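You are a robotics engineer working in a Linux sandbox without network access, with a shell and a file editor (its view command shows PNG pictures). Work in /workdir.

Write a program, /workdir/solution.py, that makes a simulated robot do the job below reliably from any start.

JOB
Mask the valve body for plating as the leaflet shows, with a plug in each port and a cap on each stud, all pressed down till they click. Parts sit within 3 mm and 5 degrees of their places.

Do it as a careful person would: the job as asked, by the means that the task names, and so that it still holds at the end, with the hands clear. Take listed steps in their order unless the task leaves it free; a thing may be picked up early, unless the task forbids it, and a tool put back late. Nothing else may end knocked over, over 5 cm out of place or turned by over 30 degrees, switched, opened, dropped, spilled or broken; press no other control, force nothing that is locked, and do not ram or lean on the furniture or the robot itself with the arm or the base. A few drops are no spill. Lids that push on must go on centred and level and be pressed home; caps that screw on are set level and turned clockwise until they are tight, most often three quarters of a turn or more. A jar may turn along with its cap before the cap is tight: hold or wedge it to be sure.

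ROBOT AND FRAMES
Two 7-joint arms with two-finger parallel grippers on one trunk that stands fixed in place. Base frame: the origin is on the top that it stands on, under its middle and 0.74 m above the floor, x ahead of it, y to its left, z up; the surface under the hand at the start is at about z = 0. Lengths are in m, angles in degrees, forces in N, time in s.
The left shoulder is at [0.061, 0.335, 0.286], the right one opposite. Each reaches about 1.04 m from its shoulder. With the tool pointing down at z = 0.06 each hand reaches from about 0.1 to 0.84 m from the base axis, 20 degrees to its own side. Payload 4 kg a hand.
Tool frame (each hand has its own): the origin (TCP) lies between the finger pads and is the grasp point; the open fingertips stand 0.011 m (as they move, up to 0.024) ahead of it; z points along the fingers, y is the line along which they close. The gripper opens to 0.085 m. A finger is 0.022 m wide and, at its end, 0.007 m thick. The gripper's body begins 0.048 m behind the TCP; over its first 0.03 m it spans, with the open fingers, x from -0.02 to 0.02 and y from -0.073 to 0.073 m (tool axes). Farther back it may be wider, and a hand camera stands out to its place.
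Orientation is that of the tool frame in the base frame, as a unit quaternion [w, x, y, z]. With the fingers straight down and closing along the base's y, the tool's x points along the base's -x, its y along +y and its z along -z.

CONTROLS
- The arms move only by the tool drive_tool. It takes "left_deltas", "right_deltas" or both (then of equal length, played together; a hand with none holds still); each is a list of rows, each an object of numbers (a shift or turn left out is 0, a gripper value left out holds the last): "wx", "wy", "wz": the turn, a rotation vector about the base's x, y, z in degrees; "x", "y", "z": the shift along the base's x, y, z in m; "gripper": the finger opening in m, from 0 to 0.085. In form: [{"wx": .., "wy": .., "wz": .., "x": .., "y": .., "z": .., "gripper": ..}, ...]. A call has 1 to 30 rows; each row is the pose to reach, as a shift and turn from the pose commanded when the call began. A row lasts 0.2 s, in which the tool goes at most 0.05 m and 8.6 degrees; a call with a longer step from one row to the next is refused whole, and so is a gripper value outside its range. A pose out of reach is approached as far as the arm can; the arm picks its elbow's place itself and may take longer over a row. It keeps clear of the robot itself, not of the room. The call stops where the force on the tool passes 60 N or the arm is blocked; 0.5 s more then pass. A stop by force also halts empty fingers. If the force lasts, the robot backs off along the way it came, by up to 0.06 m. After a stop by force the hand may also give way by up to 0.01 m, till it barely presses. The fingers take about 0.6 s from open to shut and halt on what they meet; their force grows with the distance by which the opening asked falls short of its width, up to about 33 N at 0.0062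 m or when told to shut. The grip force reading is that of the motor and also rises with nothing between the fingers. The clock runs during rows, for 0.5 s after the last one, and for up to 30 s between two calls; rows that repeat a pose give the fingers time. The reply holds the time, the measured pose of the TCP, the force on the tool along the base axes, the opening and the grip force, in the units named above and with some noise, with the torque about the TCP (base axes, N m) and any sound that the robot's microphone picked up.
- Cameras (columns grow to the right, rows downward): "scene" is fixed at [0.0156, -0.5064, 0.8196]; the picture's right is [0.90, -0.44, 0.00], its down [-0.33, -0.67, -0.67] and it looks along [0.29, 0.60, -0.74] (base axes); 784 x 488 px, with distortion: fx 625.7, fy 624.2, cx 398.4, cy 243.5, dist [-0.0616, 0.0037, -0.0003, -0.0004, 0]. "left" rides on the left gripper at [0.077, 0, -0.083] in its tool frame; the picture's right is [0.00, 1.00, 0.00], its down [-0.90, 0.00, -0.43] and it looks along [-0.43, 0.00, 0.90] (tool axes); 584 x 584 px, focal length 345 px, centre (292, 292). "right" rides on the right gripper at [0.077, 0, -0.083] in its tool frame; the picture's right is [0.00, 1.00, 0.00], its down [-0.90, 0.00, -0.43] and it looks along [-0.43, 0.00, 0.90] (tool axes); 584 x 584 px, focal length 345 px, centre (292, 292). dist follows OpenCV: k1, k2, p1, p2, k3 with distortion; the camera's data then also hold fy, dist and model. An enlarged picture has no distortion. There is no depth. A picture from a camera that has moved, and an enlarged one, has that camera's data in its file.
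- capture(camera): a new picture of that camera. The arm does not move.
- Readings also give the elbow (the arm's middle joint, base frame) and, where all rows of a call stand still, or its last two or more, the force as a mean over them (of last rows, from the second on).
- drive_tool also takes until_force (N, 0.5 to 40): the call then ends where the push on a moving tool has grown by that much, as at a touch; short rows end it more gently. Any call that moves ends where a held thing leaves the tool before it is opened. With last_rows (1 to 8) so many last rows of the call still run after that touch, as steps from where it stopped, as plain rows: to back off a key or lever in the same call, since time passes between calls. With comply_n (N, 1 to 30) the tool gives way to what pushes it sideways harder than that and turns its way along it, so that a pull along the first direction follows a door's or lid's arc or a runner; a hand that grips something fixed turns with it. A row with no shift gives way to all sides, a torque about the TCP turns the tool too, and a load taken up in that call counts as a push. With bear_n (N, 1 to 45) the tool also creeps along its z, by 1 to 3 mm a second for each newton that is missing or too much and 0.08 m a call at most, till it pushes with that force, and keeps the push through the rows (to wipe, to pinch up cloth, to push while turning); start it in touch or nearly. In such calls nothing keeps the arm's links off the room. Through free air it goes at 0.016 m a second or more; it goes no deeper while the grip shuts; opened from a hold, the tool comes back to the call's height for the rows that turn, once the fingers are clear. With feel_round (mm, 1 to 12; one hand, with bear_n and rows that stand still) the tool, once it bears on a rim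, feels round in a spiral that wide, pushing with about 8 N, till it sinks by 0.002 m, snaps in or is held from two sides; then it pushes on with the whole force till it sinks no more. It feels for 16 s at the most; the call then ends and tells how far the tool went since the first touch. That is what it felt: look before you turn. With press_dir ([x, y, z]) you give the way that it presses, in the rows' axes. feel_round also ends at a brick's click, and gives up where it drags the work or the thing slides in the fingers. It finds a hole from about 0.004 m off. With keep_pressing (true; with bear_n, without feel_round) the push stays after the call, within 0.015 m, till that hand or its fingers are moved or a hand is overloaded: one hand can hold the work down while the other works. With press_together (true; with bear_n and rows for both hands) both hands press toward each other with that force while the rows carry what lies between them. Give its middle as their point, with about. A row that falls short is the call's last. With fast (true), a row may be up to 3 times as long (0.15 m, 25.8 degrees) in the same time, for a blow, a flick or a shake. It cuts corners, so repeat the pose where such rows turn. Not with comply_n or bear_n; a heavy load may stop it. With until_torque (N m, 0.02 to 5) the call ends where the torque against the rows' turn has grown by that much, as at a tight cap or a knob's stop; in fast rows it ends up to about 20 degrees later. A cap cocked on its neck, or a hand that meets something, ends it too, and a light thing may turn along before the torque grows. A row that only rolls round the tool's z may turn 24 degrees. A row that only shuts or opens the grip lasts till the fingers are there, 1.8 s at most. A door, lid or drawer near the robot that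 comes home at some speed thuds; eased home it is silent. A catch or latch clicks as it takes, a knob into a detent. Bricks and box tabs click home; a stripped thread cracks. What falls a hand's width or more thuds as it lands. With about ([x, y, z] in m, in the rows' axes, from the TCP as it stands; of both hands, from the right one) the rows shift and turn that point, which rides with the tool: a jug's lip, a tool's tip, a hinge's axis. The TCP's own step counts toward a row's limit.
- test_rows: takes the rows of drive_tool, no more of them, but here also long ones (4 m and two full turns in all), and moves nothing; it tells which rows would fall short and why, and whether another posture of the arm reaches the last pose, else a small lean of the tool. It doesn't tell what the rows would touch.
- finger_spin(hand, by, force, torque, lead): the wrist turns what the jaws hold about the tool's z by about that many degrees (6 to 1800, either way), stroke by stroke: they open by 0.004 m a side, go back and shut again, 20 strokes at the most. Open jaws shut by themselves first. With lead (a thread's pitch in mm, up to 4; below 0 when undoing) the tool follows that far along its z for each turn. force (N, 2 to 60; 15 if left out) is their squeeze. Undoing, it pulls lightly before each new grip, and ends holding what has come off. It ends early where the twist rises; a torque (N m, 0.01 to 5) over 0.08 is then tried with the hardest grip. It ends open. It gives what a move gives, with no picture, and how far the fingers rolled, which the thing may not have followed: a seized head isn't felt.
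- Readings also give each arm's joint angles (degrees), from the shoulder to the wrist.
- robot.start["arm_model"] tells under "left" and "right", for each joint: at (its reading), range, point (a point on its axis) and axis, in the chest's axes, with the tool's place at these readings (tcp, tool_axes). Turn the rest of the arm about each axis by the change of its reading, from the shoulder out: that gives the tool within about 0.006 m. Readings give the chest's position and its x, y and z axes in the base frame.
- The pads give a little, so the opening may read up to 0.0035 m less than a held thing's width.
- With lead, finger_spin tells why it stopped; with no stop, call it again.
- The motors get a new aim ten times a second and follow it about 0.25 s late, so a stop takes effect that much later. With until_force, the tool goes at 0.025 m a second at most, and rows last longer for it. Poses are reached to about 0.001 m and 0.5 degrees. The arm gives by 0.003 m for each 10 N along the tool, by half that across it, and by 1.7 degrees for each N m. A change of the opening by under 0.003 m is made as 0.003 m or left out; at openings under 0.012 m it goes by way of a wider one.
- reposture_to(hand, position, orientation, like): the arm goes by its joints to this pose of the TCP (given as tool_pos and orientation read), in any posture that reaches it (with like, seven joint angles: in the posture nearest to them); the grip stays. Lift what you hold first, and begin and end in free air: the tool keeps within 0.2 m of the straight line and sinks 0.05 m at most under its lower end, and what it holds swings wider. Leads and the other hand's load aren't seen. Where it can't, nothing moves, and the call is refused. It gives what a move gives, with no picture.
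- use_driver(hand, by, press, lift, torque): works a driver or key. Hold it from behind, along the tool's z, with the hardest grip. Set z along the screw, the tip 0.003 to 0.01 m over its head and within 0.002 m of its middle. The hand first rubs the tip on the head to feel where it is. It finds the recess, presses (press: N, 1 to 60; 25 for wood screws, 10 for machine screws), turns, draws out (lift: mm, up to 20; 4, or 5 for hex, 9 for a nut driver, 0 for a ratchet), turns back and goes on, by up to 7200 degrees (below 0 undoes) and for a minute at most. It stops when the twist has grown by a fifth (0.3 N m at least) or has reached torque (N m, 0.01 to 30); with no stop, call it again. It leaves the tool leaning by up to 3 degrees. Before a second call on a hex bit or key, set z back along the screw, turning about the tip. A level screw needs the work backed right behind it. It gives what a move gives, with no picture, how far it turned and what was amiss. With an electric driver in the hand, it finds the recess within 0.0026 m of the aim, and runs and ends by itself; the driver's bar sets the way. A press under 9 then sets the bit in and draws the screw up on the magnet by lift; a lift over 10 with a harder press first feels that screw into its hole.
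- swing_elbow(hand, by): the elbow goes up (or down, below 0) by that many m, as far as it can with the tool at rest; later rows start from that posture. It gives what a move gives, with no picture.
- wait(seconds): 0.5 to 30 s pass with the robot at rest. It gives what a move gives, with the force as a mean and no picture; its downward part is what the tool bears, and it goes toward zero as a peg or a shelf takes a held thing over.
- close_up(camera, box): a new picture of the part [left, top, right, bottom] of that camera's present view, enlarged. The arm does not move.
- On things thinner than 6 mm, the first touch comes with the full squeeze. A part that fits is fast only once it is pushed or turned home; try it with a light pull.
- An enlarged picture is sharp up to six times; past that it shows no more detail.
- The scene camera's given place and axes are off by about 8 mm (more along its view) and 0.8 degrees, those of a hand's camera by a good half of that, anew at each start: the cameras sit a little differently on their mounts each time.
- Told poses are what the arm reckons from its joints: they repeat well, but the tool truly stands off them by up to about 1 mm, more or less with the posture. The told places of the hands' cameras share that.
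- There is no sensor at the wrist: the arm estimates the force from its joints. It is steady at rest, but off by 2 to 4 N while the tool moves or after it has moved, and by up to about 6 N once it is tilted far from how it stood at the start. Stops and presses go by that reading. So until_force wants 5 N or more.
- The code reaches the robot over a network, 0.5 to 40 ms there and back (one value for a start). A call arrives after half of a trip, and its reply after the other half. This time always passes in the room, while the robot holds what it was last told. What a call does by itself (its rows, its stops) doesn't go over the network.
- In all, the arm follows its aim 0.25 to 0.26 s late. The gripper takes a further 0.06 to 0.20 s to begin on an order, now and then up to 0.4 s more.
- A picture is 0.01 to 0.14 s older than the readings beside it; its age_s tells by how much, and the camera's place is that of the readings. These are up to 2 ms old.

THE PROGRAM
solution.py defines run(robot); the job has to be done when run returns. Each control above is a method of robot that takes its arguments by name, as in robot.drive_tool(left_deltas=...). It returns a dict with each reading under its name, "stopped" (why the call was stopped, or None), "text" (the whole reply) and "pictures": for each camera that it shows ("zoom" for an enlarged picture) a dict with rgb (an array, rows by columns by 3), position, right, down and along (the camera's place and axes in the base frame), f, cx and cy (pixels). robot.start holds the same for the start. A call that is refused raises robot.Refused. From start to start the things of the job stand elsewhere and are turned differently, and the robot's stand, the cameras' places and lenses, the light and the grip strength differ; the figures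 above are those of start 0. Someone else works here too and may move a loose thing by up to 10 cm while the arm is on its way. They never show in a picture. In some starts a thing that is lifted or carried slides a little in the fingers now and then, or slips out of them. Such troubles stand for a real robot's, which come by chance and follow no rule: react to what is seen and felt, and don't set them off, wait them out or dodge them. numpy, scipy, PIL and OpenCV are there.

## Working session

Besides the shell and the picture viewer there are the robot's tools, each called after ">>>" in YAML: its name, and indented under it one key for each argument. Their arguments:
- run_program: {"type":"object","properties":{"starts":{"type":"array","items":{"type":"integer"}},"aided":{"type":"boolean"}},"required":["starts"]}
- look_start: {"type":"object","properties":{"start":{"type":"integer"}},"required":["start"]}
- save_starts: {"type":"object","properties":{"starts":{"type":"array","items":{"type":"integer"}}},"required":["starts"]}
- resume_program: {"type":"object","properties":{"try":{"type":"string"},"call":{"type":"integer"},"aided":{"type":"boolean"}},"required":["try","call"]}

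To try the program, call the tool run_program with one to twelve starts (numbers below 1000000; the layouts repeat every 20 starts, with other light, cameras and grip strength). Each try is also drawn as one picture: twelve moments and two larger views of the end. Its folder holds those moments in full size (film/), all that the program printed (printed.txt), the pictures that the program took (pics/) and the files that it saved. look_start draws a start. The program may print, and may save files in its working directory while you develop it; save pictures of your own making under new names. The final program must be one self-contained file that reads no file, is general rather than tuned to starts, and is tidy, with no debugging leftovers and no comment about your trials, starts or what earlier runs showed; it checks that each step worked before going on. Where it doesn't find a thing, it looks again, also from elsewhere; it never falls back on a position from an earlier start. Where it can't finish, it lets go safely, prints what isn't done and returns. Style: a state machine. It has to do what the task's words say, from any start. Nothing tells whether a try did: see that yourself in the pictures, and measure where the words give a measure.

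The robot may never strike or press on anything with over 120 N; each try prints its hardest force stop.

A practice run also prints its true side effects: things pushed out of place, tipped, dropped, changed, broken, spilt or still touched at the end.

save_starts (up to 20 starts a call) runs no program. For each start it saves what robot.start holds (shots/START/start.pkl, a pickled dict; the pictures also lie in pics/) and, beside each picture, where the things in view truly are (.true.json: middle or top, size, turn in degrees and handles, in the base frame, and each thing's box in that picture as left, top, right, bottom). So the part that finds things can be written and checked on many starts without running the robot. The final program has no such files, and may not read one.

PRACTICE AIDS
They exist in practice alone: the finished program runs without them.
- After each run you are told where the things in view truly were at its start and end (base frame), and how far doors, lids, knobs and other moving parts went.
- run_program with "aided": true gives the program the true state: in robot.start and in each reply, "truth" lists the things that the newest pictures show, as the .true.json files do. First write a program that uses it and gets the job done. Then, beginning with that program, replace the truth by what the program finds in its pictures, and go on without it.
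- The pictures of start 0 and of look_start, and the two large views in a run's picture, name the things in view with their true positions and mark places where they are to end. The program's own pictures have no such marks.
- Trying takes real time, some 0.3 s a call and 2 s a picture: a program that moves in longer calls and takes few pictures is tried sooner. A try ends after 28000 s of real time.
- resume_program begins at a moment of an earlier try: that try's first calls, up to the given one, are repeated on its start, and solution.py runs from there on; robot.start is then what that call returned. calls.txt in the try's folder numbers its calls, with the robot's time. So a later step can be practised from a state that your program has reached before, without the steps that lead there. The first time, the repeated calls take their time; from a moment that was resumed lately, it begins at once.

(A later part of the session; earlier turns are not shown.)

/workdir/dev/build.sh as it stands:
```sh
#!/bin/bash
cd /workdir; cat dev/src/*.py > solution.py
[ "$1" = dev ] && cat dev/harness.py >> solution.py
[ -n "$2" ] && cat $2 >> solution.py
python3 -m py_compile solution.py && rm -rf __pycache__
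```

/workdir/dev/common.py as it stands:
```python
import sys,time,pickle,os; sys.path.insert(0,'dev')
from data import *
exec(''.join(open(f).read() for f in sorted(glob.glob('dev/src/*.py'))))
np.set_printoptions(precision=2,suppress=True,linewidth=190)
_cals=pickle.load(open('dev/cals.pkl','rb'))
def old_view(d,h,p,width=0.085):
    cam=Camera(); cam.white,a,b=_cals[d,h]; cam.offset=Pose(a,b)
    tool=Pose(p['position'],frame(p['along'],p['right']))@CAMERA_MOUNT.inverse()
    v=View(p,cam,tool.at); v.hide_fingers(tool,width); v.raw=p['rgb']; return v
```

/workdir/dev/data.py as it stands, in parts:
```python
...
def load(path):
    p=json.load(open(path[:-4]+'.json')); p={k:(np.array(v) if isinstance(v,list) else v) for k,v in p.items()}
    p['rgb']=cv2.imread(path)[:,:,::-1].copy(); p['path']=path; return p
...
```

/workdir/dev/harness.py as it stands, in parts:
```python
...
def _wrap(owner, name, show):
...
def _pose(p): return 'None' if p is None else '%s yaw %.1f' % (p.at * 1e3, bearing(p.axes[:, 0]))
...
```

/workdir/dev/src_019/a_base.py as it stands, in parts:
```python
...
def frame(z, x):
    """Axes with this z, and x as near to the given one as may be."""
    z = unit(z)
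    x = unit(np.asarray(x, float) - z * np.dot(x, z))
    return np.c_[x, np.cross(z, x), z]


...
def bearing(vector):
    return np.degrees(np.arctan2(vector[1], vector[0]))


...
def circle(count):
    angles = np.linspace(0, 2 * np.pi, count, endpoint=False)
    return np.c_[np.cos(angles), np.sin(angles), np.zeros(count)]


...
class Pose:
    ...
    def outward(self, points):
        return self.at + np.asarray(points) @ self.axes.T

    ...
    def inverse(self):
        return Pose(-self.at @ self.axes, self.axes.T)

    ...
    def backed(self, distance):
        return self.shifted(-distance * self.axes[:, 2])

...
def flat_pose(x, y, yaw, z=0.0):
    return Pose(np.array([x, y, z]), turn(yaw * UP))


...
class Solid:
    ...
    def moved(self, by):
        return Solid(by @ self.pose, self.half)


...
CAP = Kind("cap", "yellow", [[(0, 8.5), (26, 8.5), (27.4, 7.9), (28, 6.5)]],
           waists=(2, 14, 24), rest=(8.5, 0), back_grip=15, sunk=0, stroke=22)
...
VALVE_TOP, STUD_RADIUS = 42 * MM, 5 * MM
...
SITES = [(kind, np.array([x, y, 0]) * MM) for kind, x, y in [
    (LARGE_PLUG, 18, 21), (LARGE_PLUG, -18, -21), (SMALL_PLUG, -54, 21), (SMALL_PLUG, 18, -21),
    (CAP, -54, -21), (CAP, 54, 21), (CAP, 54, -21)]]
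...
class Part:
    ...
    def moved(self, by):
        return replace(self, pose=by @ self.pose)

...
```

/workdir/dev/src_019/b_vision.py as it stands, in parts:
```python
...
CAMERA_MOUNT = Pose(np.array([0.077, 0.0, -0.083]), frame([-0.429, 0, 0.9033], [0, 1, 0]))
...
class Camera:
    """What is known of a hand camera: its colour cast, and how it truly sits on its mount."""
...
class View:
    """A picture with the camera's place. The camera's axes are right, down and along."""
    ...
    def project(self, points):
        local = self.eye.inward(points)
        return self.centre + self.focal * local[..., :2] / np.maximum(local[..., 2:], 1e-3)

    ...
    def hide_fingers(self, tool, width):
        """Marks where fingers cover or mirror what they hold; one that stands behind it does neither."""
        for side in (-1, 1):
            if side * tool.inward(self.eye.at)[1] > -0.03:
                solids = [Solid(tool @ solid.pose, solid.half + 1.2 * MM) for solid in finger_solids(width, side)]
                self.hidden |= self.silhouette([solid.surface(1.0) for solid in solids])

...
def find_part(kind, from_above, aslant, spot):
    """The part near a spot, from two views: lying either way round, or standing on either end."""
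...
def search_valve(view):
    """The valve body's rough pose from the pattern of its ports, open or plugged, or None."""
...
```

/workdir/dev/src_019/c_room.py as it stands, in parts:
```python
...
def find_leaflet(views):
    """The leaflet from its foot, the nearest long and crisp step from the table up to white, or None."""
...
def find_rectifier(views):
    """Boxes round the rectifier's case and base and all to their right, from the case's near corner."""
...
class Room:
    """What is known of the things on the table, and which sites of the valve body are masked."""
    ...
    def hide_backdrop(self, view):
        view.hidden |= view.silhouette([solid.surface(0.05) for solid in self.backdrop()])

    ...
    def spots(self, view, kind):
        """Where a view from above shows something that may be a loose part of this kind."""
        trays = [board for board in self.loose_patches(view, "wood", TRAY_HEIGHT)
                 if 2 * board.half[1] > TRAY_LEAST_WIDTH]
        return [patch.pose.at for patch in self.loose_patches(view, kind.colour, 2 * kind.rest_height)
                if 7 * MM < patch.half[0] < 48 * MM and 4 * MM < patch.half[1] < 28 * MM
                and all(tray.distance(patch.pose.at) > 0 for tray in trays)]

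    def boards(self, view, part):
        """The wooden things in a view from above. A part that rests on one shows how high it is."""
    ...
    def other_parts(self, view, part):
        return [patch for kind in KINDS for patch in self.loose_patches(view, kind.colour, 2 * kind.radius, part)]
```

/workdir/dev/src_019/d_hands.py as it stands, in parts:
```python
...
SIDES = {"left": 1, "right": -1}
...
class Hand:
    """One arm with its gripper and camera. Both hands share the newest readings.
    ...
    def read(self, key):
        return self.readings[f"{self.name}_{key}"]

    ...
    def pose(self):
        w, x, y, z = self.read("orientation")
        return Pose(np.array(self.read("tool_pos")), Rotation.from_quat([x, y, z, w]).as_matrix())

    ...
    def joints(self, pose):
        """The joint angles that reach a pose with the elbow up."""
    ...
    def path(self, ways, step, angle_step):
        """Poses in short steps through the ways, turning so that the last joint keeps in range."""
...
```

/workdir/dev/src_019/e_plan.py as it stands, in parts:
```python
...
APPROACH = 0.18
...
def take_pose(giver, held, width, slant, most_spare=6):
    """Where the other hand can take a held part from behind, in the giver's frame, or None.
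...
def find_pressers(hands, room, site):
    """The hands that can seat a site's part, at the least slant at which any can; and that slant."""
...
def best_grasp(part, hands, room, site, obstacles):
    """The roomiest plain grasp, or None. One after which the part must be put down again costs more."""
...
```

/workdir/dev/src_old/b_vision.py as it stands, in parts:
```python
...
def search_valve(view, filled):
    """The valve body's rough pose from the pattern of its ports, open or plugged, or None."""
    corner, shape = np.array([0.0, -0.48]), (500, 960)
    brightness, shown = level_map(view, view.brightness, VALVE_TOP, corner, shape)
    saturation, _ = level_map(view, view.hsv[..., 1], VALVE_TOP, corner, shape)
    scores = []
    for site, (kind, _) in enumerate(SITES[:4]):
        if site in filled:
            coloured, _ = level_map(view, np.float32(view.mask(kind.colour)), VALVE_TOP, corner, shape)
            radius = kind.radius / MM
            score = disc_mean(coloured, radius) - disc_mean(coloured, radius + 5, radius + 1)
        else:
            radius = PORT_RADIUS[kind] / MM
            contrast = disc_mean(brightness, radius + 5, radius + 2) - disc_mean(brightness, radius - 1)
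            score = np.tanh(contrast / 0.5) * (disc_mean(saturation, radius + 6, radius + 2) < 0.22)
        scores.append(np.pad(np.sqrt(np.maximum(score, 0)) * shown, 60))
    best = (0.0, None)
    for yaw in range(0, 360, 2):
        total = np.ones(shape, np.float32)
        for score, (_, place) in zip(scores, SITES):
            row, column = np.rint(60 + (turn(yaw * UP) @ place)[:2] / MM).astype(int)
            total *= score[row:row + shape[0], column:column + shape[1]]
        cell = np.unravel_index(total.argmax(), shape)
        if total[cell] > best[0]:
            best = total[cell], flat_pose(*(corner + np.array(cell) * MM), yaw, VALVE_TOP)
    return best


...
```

View /tmp/m.png

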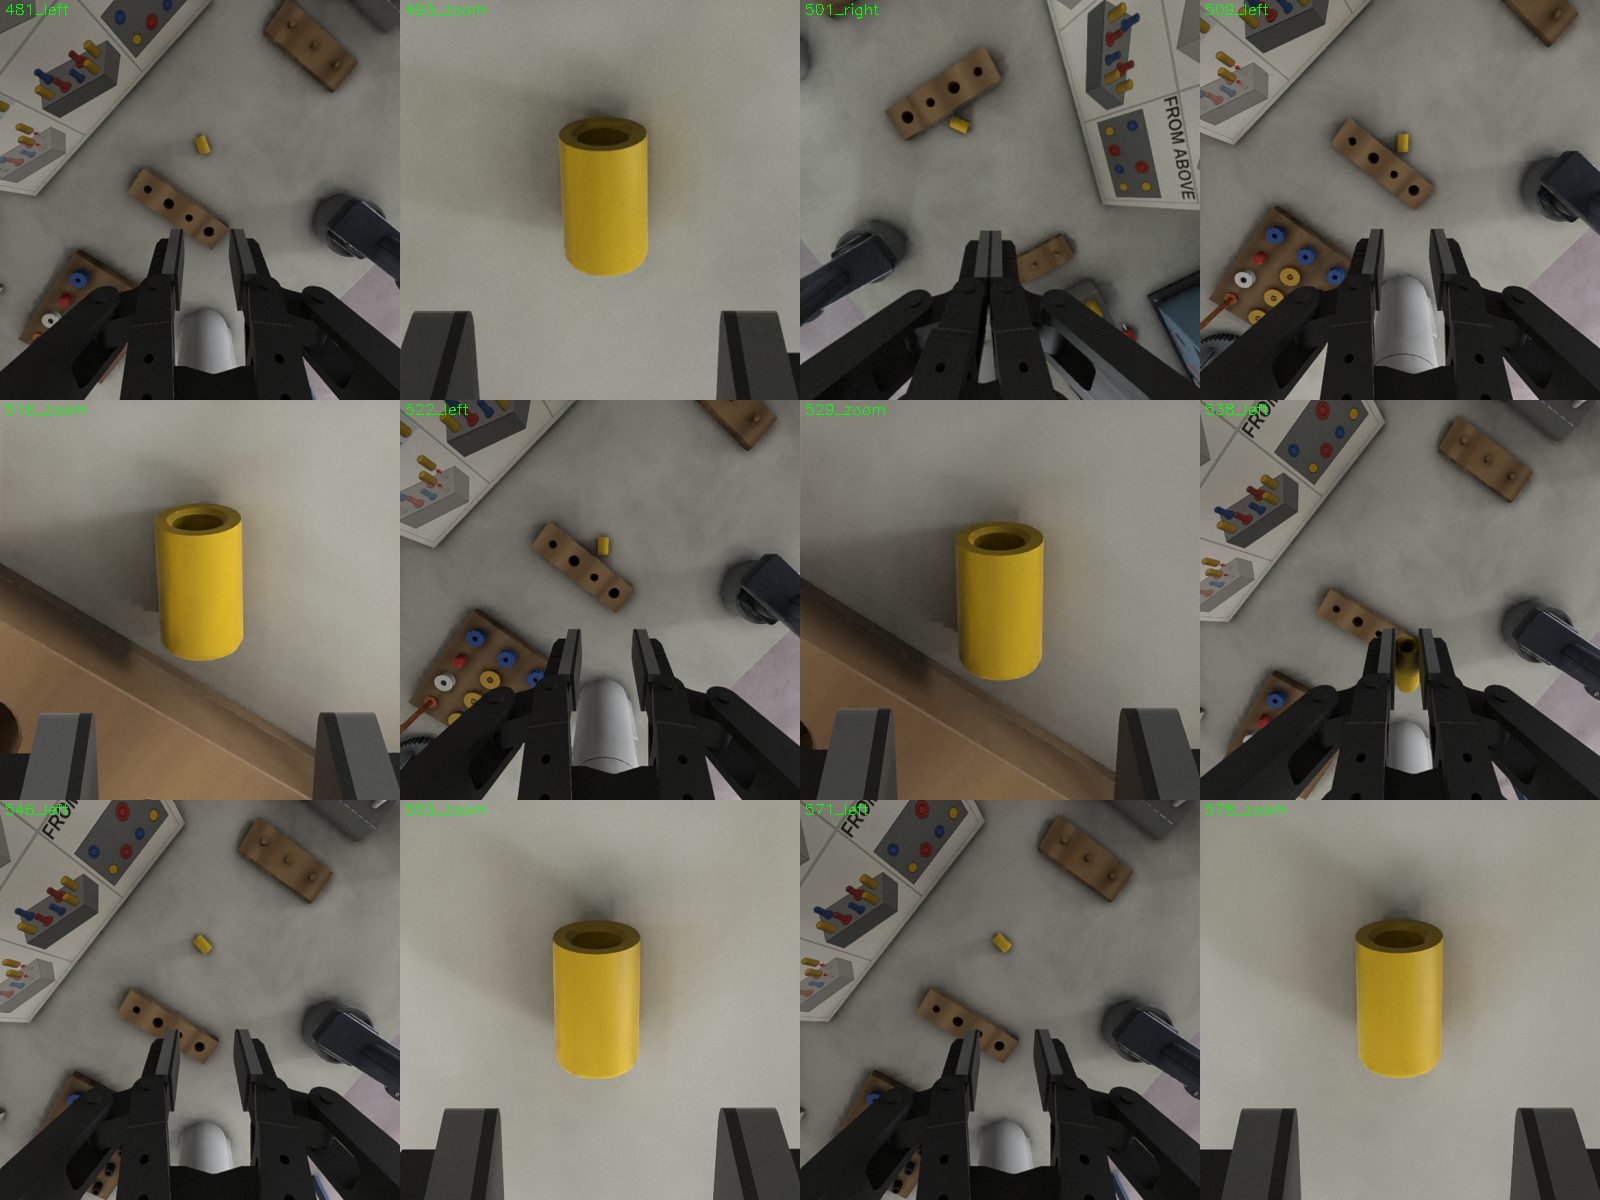

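```bash
cd /workdir; sed -n 1,330p dev/src/b_vision.py
```

```text
# ---------------------------------------------------------------- pictures

CAMERA_MOUNT = Pose(np.array([0.077, 0.0, -0.083]), frame([-0.429, 0, 0.9033], [0, 1, 0]))
PICTURE_SIZE, FOCAL_LENGTH = 584, 345.2
# Hue range, least saturation, and a mix of red, green and blue that is zero on greys.
COLOURS = {"red": (-20, 14, 0.42, (1, -1.5, 0.5)), "blue": (205, 240, 0.42, (-0.5, -0.5, 1)),
           "yellow": (36, 62, 0.55, (-0.3, 1, -0.7)), "wood": (16, 39, 0.26, (1, 0, -1)),
           "steel blue": (185, 225, 0.2, (-1, 0, 1))}


class Camera:
    """What is known of a hand camera: its colour cast, and how it truly sits on its mount."""

    def __init__(self):
        self.white = None
        self.offset = Pose(np.zeros(3), np.eye(3))


class View:
    """A picture with the camera's place. The camera's axes are right, down and along."""

    def __init__(self, picture, camera, tcp):
        self.camera = camera
        self.told = Pose(tcp, frame(picture["along"], picture["right"]) @ CAMERA_MOUNT.axes.T) @ CAMERA_MOUNT
        self.focal, self.centre = picture["f"], np.array([picture["cx"], picture["cy"]])
        rgb = picture["rgb"].astype(np.float32)
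        if camera.white is None:
            camera.white = np.median(rgb[60:350, 60:520], axis=(0, 1))
        self.rgb = cv2.GaussianBlur(rgb / camera.white, (0, 0), 0.7)
        self.hsv = cv2.cvtColor(self.rgb, cv2.COLOR_RGB2HSV)
        self.brightness = np.log(self.rgb.mean(axis=2) + 0.08)
        self.hidden = np.pad(np.zeros((PICTURE_SIZE - 6,) * 2, np.uint8), 3, constant_values=1)

    @property
    def eye(self):
        return self.told @ self.camera.offset

    def project(self, points):
        local = self.eye.inward(points)
        return self.centre + self.focal * local[..., :2] / np.maximum(local[..., 2:], 1e-3)

    def on_level(self, pixels, height, eye=None):
        """Where the rays through these pixels meet a level plane."""
        eye = eye or self.eye
        flat = (np.asarray(pixels, float) - self.centre) / self.focal
        rays = np.concatenate([flat, np.ones_like(flat[..., :1])], axis=-1) @ eye.axes.T
        return eye.at + rays * (height - eye.at[2]) / np.minimum(rays[..., 2:], -1e-3)

    def pixel_size(self, point):
        return self.eye.inward(point)[2] / self.focal

    def silhouette(self, pieces):
        canvas = np.zeros_like(self.hidden)
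        for piece in pieces:
            corners = self.project(piece[self.eye.inward(piece)[:, 2] > 0.02]) - 0.5
            if len(corners):
                cv2.fillConvexPoly(canvas, cv2.convexHull(np.int32(corners * 16)), 1, shift=4)
        return canvas

    def hide_fingers(self, tool, width):
        """Marks where fingers cover or mirror what they hold; one that stands behind it does neither."""
        for side in (-1, 1):
            if side * tool.inward(self.eye.at)[1] > -0.03:
                solids = [Solid(tool @ solid.pose, solid.half + 1.2 * MM) for solid in finger_solids(width, side)]
                self.hidden |= self.silhouette([solid.surface(1.0) for solid in solids])

    def clear_at(self, pixels):
        pixels = np.clip(pixels, 0, PICTURE_SIZE - 1).astype(int)
        return self.hidden[pixels[..., 1], pixels[..., 0]] == 0

    def shows(self, points):
        return self.clear_at(self.project(points))

    def mask(self, colour):
        low, high, least, _ = COLOURS[colour]
        hue, saturation, value = cv2.split(self.hsv)
        found = ((hue - low) % 360 < high - low) & (saturation > least) & (saturation * value > 0.07)
        return cv2.morphologyEx(found.astype(np.uint8), cv2.MORPH_OPEN, np.ones((3, 3), np.uint8))

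    def sharpened(self, border, colour):
        """Moves a border's points to where the colour falls off fastest; shadows' soft borders drop out."""
        smooth = gaussian_filter1d(border, 2.0, axis=0, mode="wrap")
        tangent = np.roll(smooth, -1, axis=0) - np.roll(smooth, 1, axis=0)
        normal = tangent[:, ::-1] * [-1, 1] / (np.linalg.norm(tangent, axis=1)[:, None] + 1e-9)
        steps = np.linspace(-3.5, 3.5, 29)
        chroma = sample(self.rgb @ np.float32(COLOURS[colour][3]), smooth[:, None] + steps[:, None] * normal[:, None])
        points = smooth + normal * peak_place(-np.gradient(chroma, axis=1), steps)[:, None]
        return points[self.clear_at(points) & (chroma[:, -1] < 0.5 * chroma.max(axis=1))]

    def outline(self, colour, near, reach):
        """The edge points of this colour's patches that come within reach of a point."""
        pixel, radius = self.project(near), reach / self.pixel_size(near)
        points = np.vstack([np.zeros((0, 2))] + [
            self.sharpened(border, colour) for border in borders(self.mask(colour))
            if np.linalg.norm(border - pixel, axis=1).min() < radius])
        return points[np.linalg.norm(points - pixel, axis=1) < radius]

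    def gaps(self, pixels, pieces):
        """How many pixels each point lies outside the silhouette of these convex pieces."""
        gaps = []
        for piece in pieces:
            corners = self.project(piece)
            hull = corners[cv2.convexHull(corners.astype(np.float32), returnPoints=False)[:, 0]]
            normals = (np.roll(hull, -1, axis=0) - hull)[:, ::-1] * [1, -1]
            normals /= np.linalg.norm(normals, axis=1)[:, None] + 1e-12
            gaps.append((pixels @ normals.T - (hull * normals).sum(axis=1)).max(axis=1))
        return np.min(gaps, axis=0)

    def match(self, pixels, pieces, tolerance):
        """The share of the pieces' silhouette along which edge points were found."""
        border = np.vstack([np.zeros((0, 2))] + borders(self.silhouette(pieces)))
        if not len(border) or not len(pixels):
            return 0.0
        distances, _ = cKDTree(pixels).query(border[self.clear_at(border)])
        found = np.sum(distances < 1.2 + tolerance / self.pixel_size(pieces[0][0]))
        return float(found / max(len(distances), 0.3 * len(border)))


def borders(mask):
    """The outer borders of a mask's patches, as pixel coordinates."""
    found, _ = cv2.findContours(mask, cv2.RETR_EXTERNAL, cv2.CHAIN_APPROX_NONE)
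    return [border[:, 0] + 0.5 for border in found if len(border) >= 16]


def grown(mask, pixels):
    return cv2.dilate(mask, np.ones((2 * pixels + 1,) * 2, np.uint8))


def sample(image, pixels):
    return map_coordinates(image, [pixels[..., 1] - 0.5, pixels[..., 0] - 0.5], order=1, mode="nearest")


def peak_place(profiles, steps):
    """The middle of each row's highest peak."""
    highest = steps[profiles.argmax(axis=1)][:, None]
    weights = np.maximum(profiles - 0.6 * profiles.max(axis=1)[:, None], 0) + 1e-12
    weights *= np.abs(steps - highest) < 0.25 * np.ptp(steps)
    return weights @ steps / weights.sum(axis=1)


def thinned(points, count):
    return points[::max(1, len(points) // count)]


# ---------------------------------------------------------------- finding parts

def fit_part(guess, views, bounds, reach=10 * MM):
    """Fits a part's silhouette to its colour's edges; bounds(part) gives further residuals."""
    kind = guess.kind
    edges = [view.outline(kind.colour, guess.middle, kind.length / 2 + reach) for view in views]
    if min(len(points) for points in edges) < 12:
        return replace(guess, match=0.0)
    used = [thinned(points, 110) for points in edges]
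    half = Pose(kind.length / 2 * UP, np.eye(3))

    def placed(change):
        return replace(guess, pose=guess.pose @ half @ Pose(change[:3] * MM, turn([*change[3:], 0])) @ half.inverse())

    def residuals(change, scale):
        part = placed(change)
        pieces = part.pieces
        return np.concatenate([bounds(part)] + [
            soften(view.gaps(points, pieces) * view.pixel_size(part.middle), scale) * np.sqrt(60 / len(points))
            for view, points in zip(views, used)])

    change = np.zeros(5)
    for scale in (2 * MM, 0.3 * MM):
        change = least_squares(residuals, change, args=(scale,), method="lm", max_nfev=120, xtol=1e-4, ftol=1e-4).x
    part = placed(change)
    return replace(part, match=np.mean([view.match(points, part.pieces, 0.4 * MM)
                                        for view, points in zip(views, edges)]))


def as_high_as(expected):
    """Bounds for a part that may have turned and moved on what it rests on."""
    return lambda part: [(part.middle[2] - expected.middle[2]) / (0.2 * MM), (part.slope - expected.slope) / 0.5]


def sloping_like(expected):
    """Loose bounds for a part at any height, which may also lean on something."""
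    return lambda part: soften(np.array([part.slope - expected.slope]), 1.0)


def upright(part):
    """Bounds for a part that stands on one end."""
    return part.axis[:2] / 0.002


def gripped_like(expected):
    """Bounds for a part between the pads: it may slide and swing, but hardly along its y."""
    def bounds(part):
        shift = (part.middle - expected.middle) @ expected.pose.axes
        swing = np.degrees(part.axis @ expected.pose.axes)[:2]
        return np.r_[shift / np.array([0.8, 0.6, 1.2]) / MM, swing / [2.0, 0.5]]
    return bounds


def likeliest_lying(kind, views, spot):
    """The lying part near a spot whose shape from above best covers its colour in all views."""
    corner, masks, best = spot[:2] - 30 * MM, [np.float32(view.mask(kind.colour)) for view in views], (-1.0, None)
    for floor in np.arange(0, 0.05, 0.007):
        coloured = np.mean([level_map(view, mask, floor + 9 * MM, corner - 25 * MM, (111, 111))[0]
                            for view, mask in zip(views, masks)], axis=0)
        for direction in range(0, 360, 15):
            stamp = np.zeros((55, 55), np.uint8)
            for piece in lying_part(kind, np.zeros(3), direction, 0).pieces:
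                cv2.fillConvexPoly(stamp, cv2.convexHull(np.int32((piece[:, 1::-1] / MM + 27) * 16)), 1, shift=4)
            ring = grown(stamp, 2) - stamp
            scores = cv2.filter2D(coloured, -1, stamp / stamp.sum() - 0.4 * ring / ring.sum())[25:-25, 25:-25]
            cell = np.unravel_index(scores.argmax(), scores.shape)
            if scores[cell] > best[0]:
                best = scores[cell], lying_part(kind, np.r_[corner + np.array(cell) * MM, 0], direction, floor)
    return best[1]


def shows_bore(cap, view):
    """Whether a cap's back face, which has to be turned to the camera, has a dark middle."""
    rim, middle = (sample(view.brightness, view.project(cap.pose.outward(CAP.length * UP + radius * circle(24))))
                   for radius in (7 * MM, 3 * MM))
    return np.percentile(rim - middle, 25) > 0.4


def faces_right_way(cap, views):
    """Whether a cap's ends are as supposed: the bore tells if it stands, else the closed end's fillet."""
    if cap.stands:
        return not shows_bore(cap, views[0]) if cap.slope > 0 else shows_bore(cap.turned_round(), views[0])

    def snugness(guess, view):
        fit = fit_part(guess, [view], sloping_like(guess))
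        gaps = view.gaps(view.outline(CAP.colour, fit.middle, CAP.length), fit.pieces)
        return np.sum(1 / (1 + (gaps * view.pixel_size(fit.middle) / (0.2 * MM)) ** 2)) / max(len(gaps), 1)

    return sum(snugness(cap, view) - snugness(cap.turned_round(), view) for view in views) >= 0


def find_part(kind, from_above, aslant, spot):
    """The part near a spot, from two views: lying either way round, or standing on either end."""
    views = [from_above, aslant]
    lying = likeliest_lying(kind, views, spot)
    standing = standing_part(kind, lying.middle, lying.lowest)
    guesses = [lying, lying_part(kind, lying.middle, bearing(-lying.axis), lying.lowest),
               standing, standing.turned_round()]
    part = max((fit_part(guess, views, sloping_like(guess)) for guess in guesses), key=lambda fit: fit.match)
    if part.stands:
        part = fit_part(part, views, upright)
    if kind is CAP and not faces_right_way(part, [from_above]):
        part = part.turned_round()
    part.match = np.mean([fit_part(part, [view], as_high_as(part)).match for view in views])
    return part.shifted(-part.lowest * UP) if part.lowest < 4 * MM else part


def patches(view, mask, height):
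    """Each patch of a mask as a box of this height on the table, its x along its longer side."""
    found = []
    for border in borders(mask):
        middle, sides, angle = cv2.minAreaRect(np.float32(view.on_level(border, 12 * MM)[:, :2] / MM))
        pose = flat_pose(*np.array(middle) * MM, angle + 90 * (sides[0] < sides[1]), height / 2)
        found.append(Solid(pose, np.array([max(sides) * MM, min(sides) * MM, height]) / 2))
    return found


# ---------------------------------------------------------------- finding the valve body

def level_map(view, image, height, corner, shape):
    """The image as it would lie on a level plane, at a pixel a millimetre, x down the rows."""
    grid = np.moveaxis(np.indices(shape), 0, -1) * MM + corner
    points = np.dstack([grid, np.full(shape, height)])
    return sample(image, view.project(points)), view.shows(points)


def disc_mean(image, outer, inner=-1.0):
    radii = np.linalg.norm(np.indices((41, 41)) - 20, axis=0)
    kernel = np.float32((radii <= outer) & (radii > inner))
    return cv2.filter2D(image, -1, kernel / kernel.sum())


def search_valve(view):
    """The valve body's rough pose from the pattern of its ports, open or plugged, or None."""
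    corner, shape = np.array([0.0, -0.48]), (500, 960)
    brightness, shown = level_map(view, view.brightness, VALVE_TOP, corner, shape)
    saturation, _ = level_map(view, view.hsv[..., 1], VALVE_TOP, corner, shape)
    scores = {}
    for kind, bore in PORT_RADIUS.items():
        bore, flange = bore / MM, kind.radius / MM
        contrast = disc_mean(brightness, bore + 5, bore + 2) - disc_mean(brightness, bore - 1)
        is_open = np.tanh(contrast / 0.5) * (disc_mean(saturation, bore + 6, bore + 2) < 0.22)
        coloured, _ = level_map(view, np.float32(view.mask(kind.colour)), VALVE_TOP, corner, shape)
        plugged = disc_mean(coloured, flange) - disc_mean(coloured, flange + 5, flange + 1)
        scores[kind] = np.pad(np.sqrt(np.maximum(np.maximum(is_open, plugged), 0)) * shown, 60)
    best = (0.45, None)
    for yaw in range(0, 360, 2):
        total = np.ones(shape, np.float32)
        for kind, place in SITES[:4]:
            row, column = np.rint(60 + (turn(yaw * UP) @ place)[:2] / MM).astype(int)
            total *= scores[kind][row:row + shape[0], column:column + shape[1]]
        cell = np.unravel_index(total.argmax(), shape)
        if total[cell] > best[0]:
            best = total[cell], flat_pose(*(corner + np.array(cell) * MM), yaw, VALVE_TOP)
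    return best[1]


def port_edge(view, valve, site, reach):
    """The pixels at which a port's dark bore ends, looked for within reach of where it should."""
    kind, place = SITES[site]
    steps = np.linspace(-reach, reach, 41)
    middle, spokes = valve.outward(place) - PORT_CHAMFER * UP, circle(36)
    points = middle + spokes[:, None] * (PORT_RADIUS[kind] + steps[:, None])
    rise = np.gradient(sample(view.brightness, view.project(points)), steps / MM, axis=1)
    edge = middle + spokes * (PORT_RADIUS[kind] + peak_place(rise, steps))[:, None]
    return view.project(edge[(rise.max(axis=1) > 0.08) & view.shows(edge)])


def port_errors(view, valve, site, pixels, eye=None):
    kind, place = SITES[site]
    points = view.on_level(pixels, valve.at[2] - PORT_CHAMFER, eye)
    return np.linalg.norm((points - valve.outward(place))[:, :2], axis=1) - PORT_RADIUS[kind]


def fit_valve(view, guess, filled):
    """Refines the valve body's pose on its open ports and seated plugs; also tells each one's match."""
    valve = guess

    def errors(pose, site, pixels):
        if site not in filled:
            return port_errors(view, pose, site, pixels)
        plug = seated_part(pose, site)
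        pieces = [plug.pose.outward(piece) for piece in plug.kind.pieces[1:]]
        return view.gaps(pixels, pieces) * view.pixel_size(pose.at)
```

```bash
cd /workdir; cat dev/data.py
```

```text
import glob, json, os, numpy as np, cv2
def load(path):
    p=json.load(open(path[:-4]+'.json')); p={k:(np.array(v) if isinstance(v,list) else v) for k,v in p.items()}
    p['rgb']=cv2.imread(path)[:,:,::-1].copy(); p['path']=path; return p
def survey_runs():
    return sorted(glob.glob('runs/00[45]_start*'),key=lambda d:int(d.split('start')[1]))
def pics(d):
    out=[]; hand=None
    for f in sorted(glob.glob(d+'/pics/*.png')):
        n=os.path.basename(f)[:-4]
        if n.startswith('000'): continue
        kind=n.split('_')[1]
        if kind!='zoom': hand=kind
        out.append((hand,kind=='zoom',load(f)))
    return out
def truth(d): return json.load(open(d+'/truth.json'))
```

```bash
cd /workdir; cat > /tmp/t137b.py <<'E'
exec(open('dev/common.py').read())
P='runs/021_start137/pics/'
cams={'left':Camera(),'right':Camera()}
def V(n,h=None,w=None):
    f=glob.glob(P+'%03d_*.png'%n)[0]; h=h or f.split('_')[-1][:-4]; p=load(f)
    tool=Pose(p['position'],frame(p['along'],p['right']))@CAMERA_MOUNT.inverse()
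    v=View(p,cams[h],tool.at); v.hide_fingers(tool,w if w is not None else 0.03); return v
room=Room(); views=[V(n,w=0.085) for n in (15,19,32,35)]
room.leaflet=find_leaflet(views); room.rectifier=find_rectifier(views)
print(room.leaflet.pose.at, room.leaflet.half, [ (s.pose.at,s.half) for s in room.rectifier])
for f in sorted(glob.glob(P+'*_left.png')+glob.glob(P+'*_right.png')):
    n=int(os.path.basename(f)[:3])
    if n==0: continue
    v=V(n,w=0.0 if n==501 else None); room.hide_backdrop(v); s=search_valve(v)
    print(os.path.basename(f), None if s is None else (s.at*1e3,round(bearing(s.axes[:,0]))))
E
python3 /tmp/t137b.py
```

```text
[0.58 0.05 0.09] [0.1  0.22 0.15] [(array([ 0.59, -0.78,  0.08]), array([0.21, 0.42, 0.08])), (array([ 0.58, -0.78,  0.01]), array([0.22, 0.42, 0.01]))]
015_left.png None
019_left.png None
032_right.png (array([ 233., -301.,   42.]), 180)
035_right.png None
071_right.png None
077_right.png None
113_right.png None
122_right.png None
176_left.png None
232_left.png None
248_left.png None
257_left.png None
312_left.png None
371_right.png None
424_left.png None
479_left.png None
481_left.png None
501_right.png None
509_left.png None
520_left.png None
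522_left.png None
538_left.png None
546_left.png None
563_left.png None
571_left.png None
586_left.png None
594_left.png None
609_left.png None
617_left.png None
631_left.png None
640_left.png None
654_left.png None
662_left.png None
677_left.png None
685_left.png None
700_left.png None
708_left.png None
722_left.png None
731_left.png None
746_left.png None
```

```bash
cd /workdir; cat >> /tmp/t137b.py <<'E'
E
cat > /tmp/t137c.py <<'E'
exec(open('/tmp/t137b.py').read().split('for f in sorted')[0])
L,R=[Hand(None,x,{}) for x in SIDES]; L.other,R.other=R,L
room.valve=flat_pose(0.2294,-0.2948,-179.7,VALVE_TOP); room.filled=set(range(6))
wide=V(571); room.hide_backdrop(wide)
spot=room.spots(wide,CAP); print(spot)
part=find_part(CAP,V(572,'left'),V(574,'left'),spot[0]); print(part.middle,part.axis,part.match)
ob=room.boards(wide,part)+room.other_parts(wide,part)
pr,sl=find_pressers([L,R],room,6); print([h.name for h in pr],sl)
for hs in ([L,R],[R],[L]):
    g=best_grasp(part,hs,room,6,ob); print([h.name for h in hs], g and (g.hand.name,g.cost,g.tool.at,bearing(g.tool.axes[:,0])))
    if g: print(' take', take_pose(g.hand,part.moved(g.tool.inverse()),g.width,sl,3) is not None, g.hand.joints(g.tool), g.hand.joints(g.tool.backed(APPROACH)))
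E
python3 /tmp/t137c.py
```

```text
[0.58 0.05 0.09] [0.1  0.22 0.15] [(array([ 0.59, -0.78,  0.08]), array([0.21, 0.42, 0.08])), (array([ 0.58, -0.78,  0.01]), array([0.22, 0.42, 0.01]))]
[array([ 0.27, -0.  ,  0.01])]
[ 0.27 -0.    0.01] [-0.98  0.21  0.04] 0.9718934911242604
['left'] 0
['left', 'right'] ('right', np.float64(0.5), array([ 0.28, -0.  ,  0.03]), np.float64(-11.904425624988185))
 take True [ 56.09  37.39   0.   116.88   0.    25.73 -67.99] [ 56.09  17.59   0.   105.17   0.    57.24 -67.99]
['right'] ('right', np.float64(8.0), array([ 0.28, -0.  ,  0.03]), np.float64(-11.904425624988185))
 take True [ 56.09  37.39   0.   116.88   0.    25.73 -67.99] [ 56.09  17.59   0.   105.17   0.    57.24 -67.99]
['left'] ('left', np.float64(8.0), array([ 0.28, -0.  ,  0.03]), np.float64(-11.904425624988185))
 take True [ 56.86  37.93   0.   115.34   0.    26.73 -44.96] [ 56.86  18.55   0.   103.74   0.    57.71 -44.96]
```

```bash
cd /workdir; cat > /tmp/t137d.py <<'E'
exec(open('/tmp/t137b.py').read().split('for f in sorted')[0])
src=open('dev/src/b_vision.py').read(); s=src[src.index('def search_valve'):src.index('def port_edge')].replace('best = (0.45, None)','best = (0.0, None)').replace('return best[1]','return best').replace('search_valve','sv2'); exec(s)
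ims=[]
for n in (479,481,501,509,520,522,538):
    v=V(n,w=0.0 if n==501 else None); room.hide_backdrop(v); sc,s=sv2(v)
    print(n,sc,None if s is None else (s.at*1e3,round(bearing(s.axes[:,0]))))
    if n in(501,509):
        im=load(glob.glob(P+'%03d_*.png'%n)[0])['rgb'].copy(); im[v.hidden>0]//=2
        if s is not None:
            for k,pl in SITES[:4]: cv2.circle(im,tuple(int(a) for a in v.project(s.outward(pl))),6,(0,255,0),1)
        ims.append(im)
cv2.imwrite('/tmp/m.png',np.hstack(ims)[:,:,::-1])
E
python3 /tmp/t137d.py; sed -n '427,470p' runs/021_start137/calls.txt | awk '{printf "%s:%s ", $1,$4} END {print ""}'
```

```text
[0.58 0.05 0.09] [0.1  0.22 0.15] [(array([ 0.59, -0.78,  0.08]), array([0.21, 0.42, 0.08])), (array([ 0.58, -0.78,  0.01]), array([0.22, 0.42, 0.01]))]
479 0.118253775 (array([110., 383.,  42.]), -40)
481 0.16997665 (array([ 46., 410.,  42.]), 64)
501 0.13667464 (array([ 268., -427.,   42.]), -124)
509 0.23922998 (array([40., 10., 42.]), 104)
520 0.16530316 (array([ 75., 365.,  42.]), 178)
522 0.23381476 (array([40., 10., 42.]), 104)
538 0.18985365 (array([43., -6., 42.]), 64)
427:reposture_to 428:reposture_to 429:capture 430:reposture_to 431:capture 432:close_up 433:reposture_to 434:close_up 435:reposture_to 436:reposture_to 437:reposture_to 438:reposture_to 439:reposture_to 440:reposture_to 441:test_rows 442:drive_tool 443:close_up 444:drive_tool 445:drive_tool 446:drive_tool 447:drive_tool 448:test_rows 449:drive_tool 450:reposture_to 451:capture 452:reposture_to 453:reposture_to 454:reposture_to 455:reposture_to 456:reposture_to 457:reposture_to 458:capture 459:close_up 460:reposture_to 461:close_up 462:reposture_to 463:test_rows 464:drive_tool 465:close_up 466:test_rows 467:drive_tool 468:reposture_to 469:capture 470:reposture_to 
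```

View /tmp/m.png

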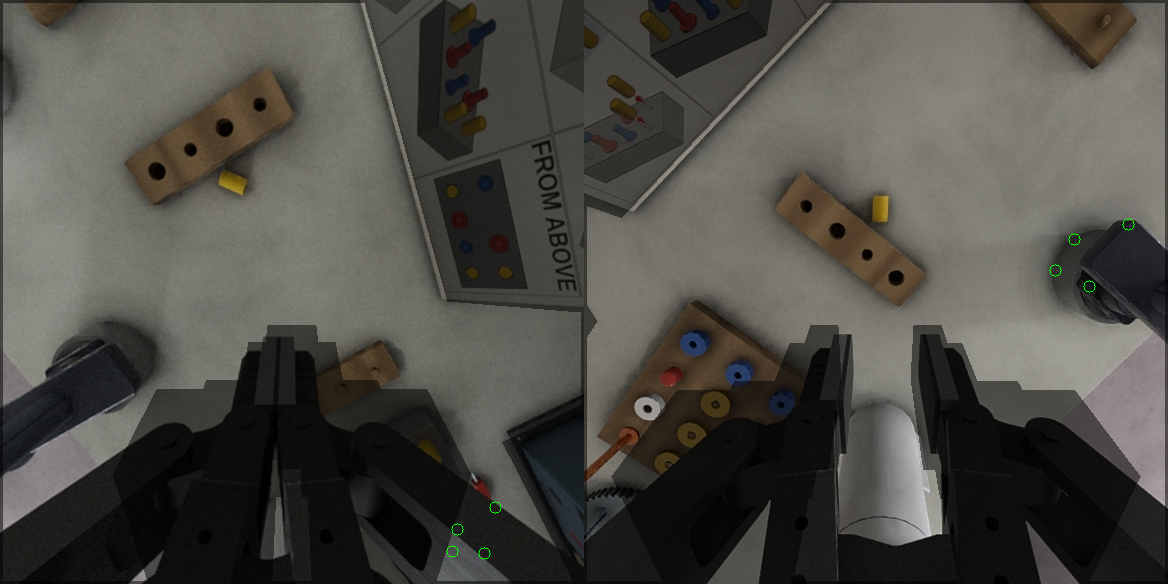

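```bash
cd /workdir; cat > dev/more_log.py <<'E'

_instrument = instrument
def instrument():
    _instrument(); G = globals()
    _wrap(G, 'find_pressers', lambda r, hands, room, site: '%s slant %s valve %s filled %s barred %s' % ([h.name for h in r[0]], r[1], _pose(room.valve), room.filled, {h.name: [_pose(b) for b in h.barred] for h in hands}))
E
dev/build.sh dev dev/more_log.py
```

```text
(no output)
```

>>> run_program:
  starts: [137,157,177,197]

```text
start 137: the program ran to its end; ended at 849 s after 485 calls; force stops 0; side effects: none; picture: runs/022_start137/film.png
truly, at the start (base frame, m): valve body middle [0.229, -0.295, 0.032], turned -180.0 degrees; large masking plug middle [0.227, 0.273, 0.01], turned -124.0 degrees; large masking plug middle [0.125, 0.004, 0.01], turned -122.0 degrees; small masking plug middle [0.209, 0.014, 0.008], turned -4.0 degrees; masking cap middle [0.276, 0.039, 0.009], turned -31.0 degrees; masking cap middle [0.342, -0.212, 0.009], turned 165.0 degrees; masking cap middle [0.2, -0.024, 0.009], turned 24.0 degrees; masking leaflet middle [0.518, 0.056, 0.133], turned -100.0 degrees; red plug middle [0.32, -0.403, 0.007], turned 90.0 degrees; orange plug middle [0.24, -0.433, 0.007], turned 90.0 degrees; black plug middle [0.16, -0.383, 0.007], turned 90.0 degrees; cap board middle [0.23, -0.17, 0.012], turned -90.0 degrees
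truly, at the end (base frame, m): valve body middle [0.229, -0.295, 0.032], turned -180.0 degrees; large masking plug middle [0.247, -0.274, 0.049], turned 154.0 degrees; large masking plug middle [0.211, -0.316, 0.049], turned -79.0 degrees; small masking plug middle [0.211, -0.274, 0.049], turned -115.0 degrees; small masking plug middle [0.283, -0.316, 0.049], turned 77.0 degrees; masking cap middle [0.175, -0.274, 0.056], turned -98.0 degrees; masking cap middle [0.283, -0.274, 0.056], turned 126.0 degrees; masking cap middle [0.175, -0.316, 0.056], turned -33.0 degrees; black plug middle [0.16, -0.383, 0.007], turned 90.0 degrees; cap board middle [0.23, -0.17, 0.012], turned -90.0 degrees; orange plug middle [0.24, -0.433, 0.007], turned 90.0 degrees; red plug middle [0.32, -0.403, 0.007], turned 90.0 degrees
HAND_OVER: the large plug can't be made out in the fingers
The valve body is masked.

start 157: the program ran to its end; ended at 1089 s after 610 calls; force stops 0; side effects: none; picture: runs/022_start157/film.png
truly, at the start (base frame, m): valve body middle [0.229, -0.295, 0.032], turned -180.0 degrees; large masking plug middle [0.227, 0.273, 0.01], turned -124.0 degrees; large masking plug middle [0.125, 0.004, 0.01], turned -122.0 degrees; small masking plug middle [0.18, 0.078, 0.008], turned -40.0 degrees; small masking plug middle [0.209, 0.014, 0.008], turned -4.0 degrees; masking cap middle [0.276, 0.039, 0.009], turned -31.0 degrees; masking cap middle [0.342, -0.212, 0.009], turned 165.0 degrees; masking cap middle [0.2, -0.024, 0.009], turned 24.0 degrees; red plug middle [0.32, -0.403, 0.007], turned 90.0 degrees; masking leaflet middle [0.518, 0.056, 0.133], turned -100.0 degrees; black plug middle [0.16, -0.383, 0.007],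 turned 90.0 degrees; cap board middle [0.23, -0.17, 0.012], turned -90.0 degrees; plug holder middle [0.245, 0.15, 0.011], turned -90.0 degrees
truly, at the end (base frame, m): valve body middle [0.229, -0.295, 0.032], turned -180.0 degrees; large masking plug middle [0.247, -0.274, 0.049], turned 144.0 degrees; large masking plug middle [0.211, -0.316, 0.049], turned -101.0 degrees; small masking plug middle [0.211, -0.274, 0.049], turned -117.0 degrees; small masking plug middle [0.283, -0.316, 0.049], turned 75.0 degrees; masking cap middle [0.175, -0.316, 0.056], turned -31.0 degrees; masking cap middle [0.175, -0.274, 0.056], turned 170.0 degrees; masking cap middle [0.283, -0.274, 0.056], turned 105.0 degrees; black plug middle [0.16, -0.383, 0.007], turned 90.0 degrees; cap board middle [0.23, -0.17, 0.012], turned -90.0 degrees; orange plug middle [0.24, -0.433, 0.007], turned 90.0 degrees; red plug middle [0.32, -0.403, 0.007], turned 90.0 degrees
ALIGN: the left hand was stopped: stopped (left hand): the held thing left the tool; the commanded pose is now the measured one
PICK: the right hand didn't get hold of the cap
HAND_OVER: the cap sits too badly in the fingers to be handed over
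HAND_OVER: the right hand was stopped: stopped (right hand): the held thing left the tool; the commanded pose is now the measured one
The valve body is masked.

start 177: the program ran to its end; ended at 777 s after 441 calls; force stops 0; side effects: none; picture: runs/022_start177/film.png
truly, at the start (base frame, m): valve body middle [0.229, -0.295, 0.032], turned -180.0 degrees; large masking plug middle [0.227, 0.273, 0.01], turned -124.0 degrees; large masking plug middle [0.125, 0.004, 0.01], turned -122.0 degrees; small masking plug middle [0.18, 0.078, 0.008], turned -40.0 degrees; small masking plug middle [0.209, 0.014, 0.008], turned -4.0 degrees; masking cap middle [0.276, 0.04, 0.009], turned -31.0 degrees; masking cap middle [0.342, -0.212, 0.009], turned 165.0 degrees; masking cap middle [0.2, -0.024, 0.009], turned 24.0 degrees; masking leaflet middle [0.518, 0.056, 0.133], turned -100.0 degrees; red plug middle [0.32, -0.403, 0.007], turned 90.0 degrees; orange plug middle [0.24, -0.433, 0.007], turned 90.0 degrees; black plug middle [0.16, -0.383, 0.007], turned 90.0 degrees; cap board middle [0.23, -0.17, 0.012], turned -90.0 degrees
truly, at the end (base frame, m): valve body middle [0.229, -0.295, 0.032], turned -180.0 degrees; large masking plug middle [0.247, -0.274, 0.049], turned 154.0 degrees; large masking plug middle [0.211, -0.316, 0.049], turned -67.0 degrees; small masking plug middle [0.211, -0.274, 0.049], turned -120.0 degrees; small masking plug middle [0.283, -0.316, 0.049], turned 80.0 degrees; masking cap middle [0.175, -0.274, 0.056], turned -113.0 degrees; masking cap middle [0.283, -0.274, 0.056], turned 124.0 degrees; masking cap middle [0.175, -0.316, 0.056], turned -39.0 degrees; black plug middle [0.16, -0.383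, 0.007], turned 90.0 degrees; cap board middle [0.23, -0.17, 0.012], turned -90.0 degrees; orange plug middle [0.24, -0.433, 0.007], turned 90.0 degrees; red plug middle [0.32, -0.403, 0.007], turned 90.0 degrees
The valve body is masked.

start 197: the program ran to its end; ended at 896 s after 503 calls; force stops 0; side effects: none; picture: runs/022_start197/film.png
truly, at the start (base frame, m): valve body middle [0.229, -0.295, 0.032], turned -180.0 degrees; large masking plug middle [0.227, 0.273, 0.01], turned -124.0 degrees; large masking plug middle [0.125, 0.004, 0.01], turned -122.0 degrees; small masking plug middle [0.18, 0.078, 0.008], turned -40.0 degrees; small masking plug middle [0.209, 0.014, 0.008], turned -4.0 degrees; masking cap middle [0.276, 0.039, 0.009], turned -31.0 degrees; masking cap middle [0.342, -0.212, 0.009], turned 165.0 degrees; masking cap middle [0.2, -0.024, 0.009], turned 24.0 degrees; masking leaflet middle [0.518, 0.056, 0.133], turned -100.0 degrees; red plug middle [0.32, -0.403, 0.007], turned 90.0 degrees; orange plug middle [0.24, -0.433, 0.007], turned 90.0 degrees; cap board middle [0.23, -0.17, 0.012], turned -90.0 degrees; plug holder middle [0.245, 0.15, 0.011], turned -90.0 degrees
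truly, at the end (base frame, m): valve body middle [0.229, -0.295, 0.032], turned -180.0 degrees; large masking plug middle [0.247, -0.274, 0.049], turned 159.0 degrees; large masking plug middle [0.211, -0.316, 0.049], turned -62.0 degrees; small masking plug middle [0.283, -0.316, 0.049], turned 82.0 degrees; small masking plug middle [0.211, -0.274, 0.049], turned -71.0 degrees; masking cap middle [0.175, -0.274, 0.056], turned -118.0 degrees; masking cap middle [0.283, -0.274, 0.056], turned 124.0 degrees; masking cap middle [0.175, -0.316, 0.056], turned 37.0 degrees; cap board middle [0.23, -0.17, 0.012], turned -90.0 degrees; black plug middle [0.16, -0.383, 0.007], turned 90.0 degrees; orange plug middle [0.24, -0.433, 0.007], turned 90.0 degrees; red plug middle [0.32, -0.403, 0.007], turned 90.0 degrees
PUT_DOWN: the left hand was stopped: stopped (left hand): the held thing left the tool; the commanded pose is now the measured one
HAND_OVER: the cap can't be made out in the fingers
The valve body is masked.
```

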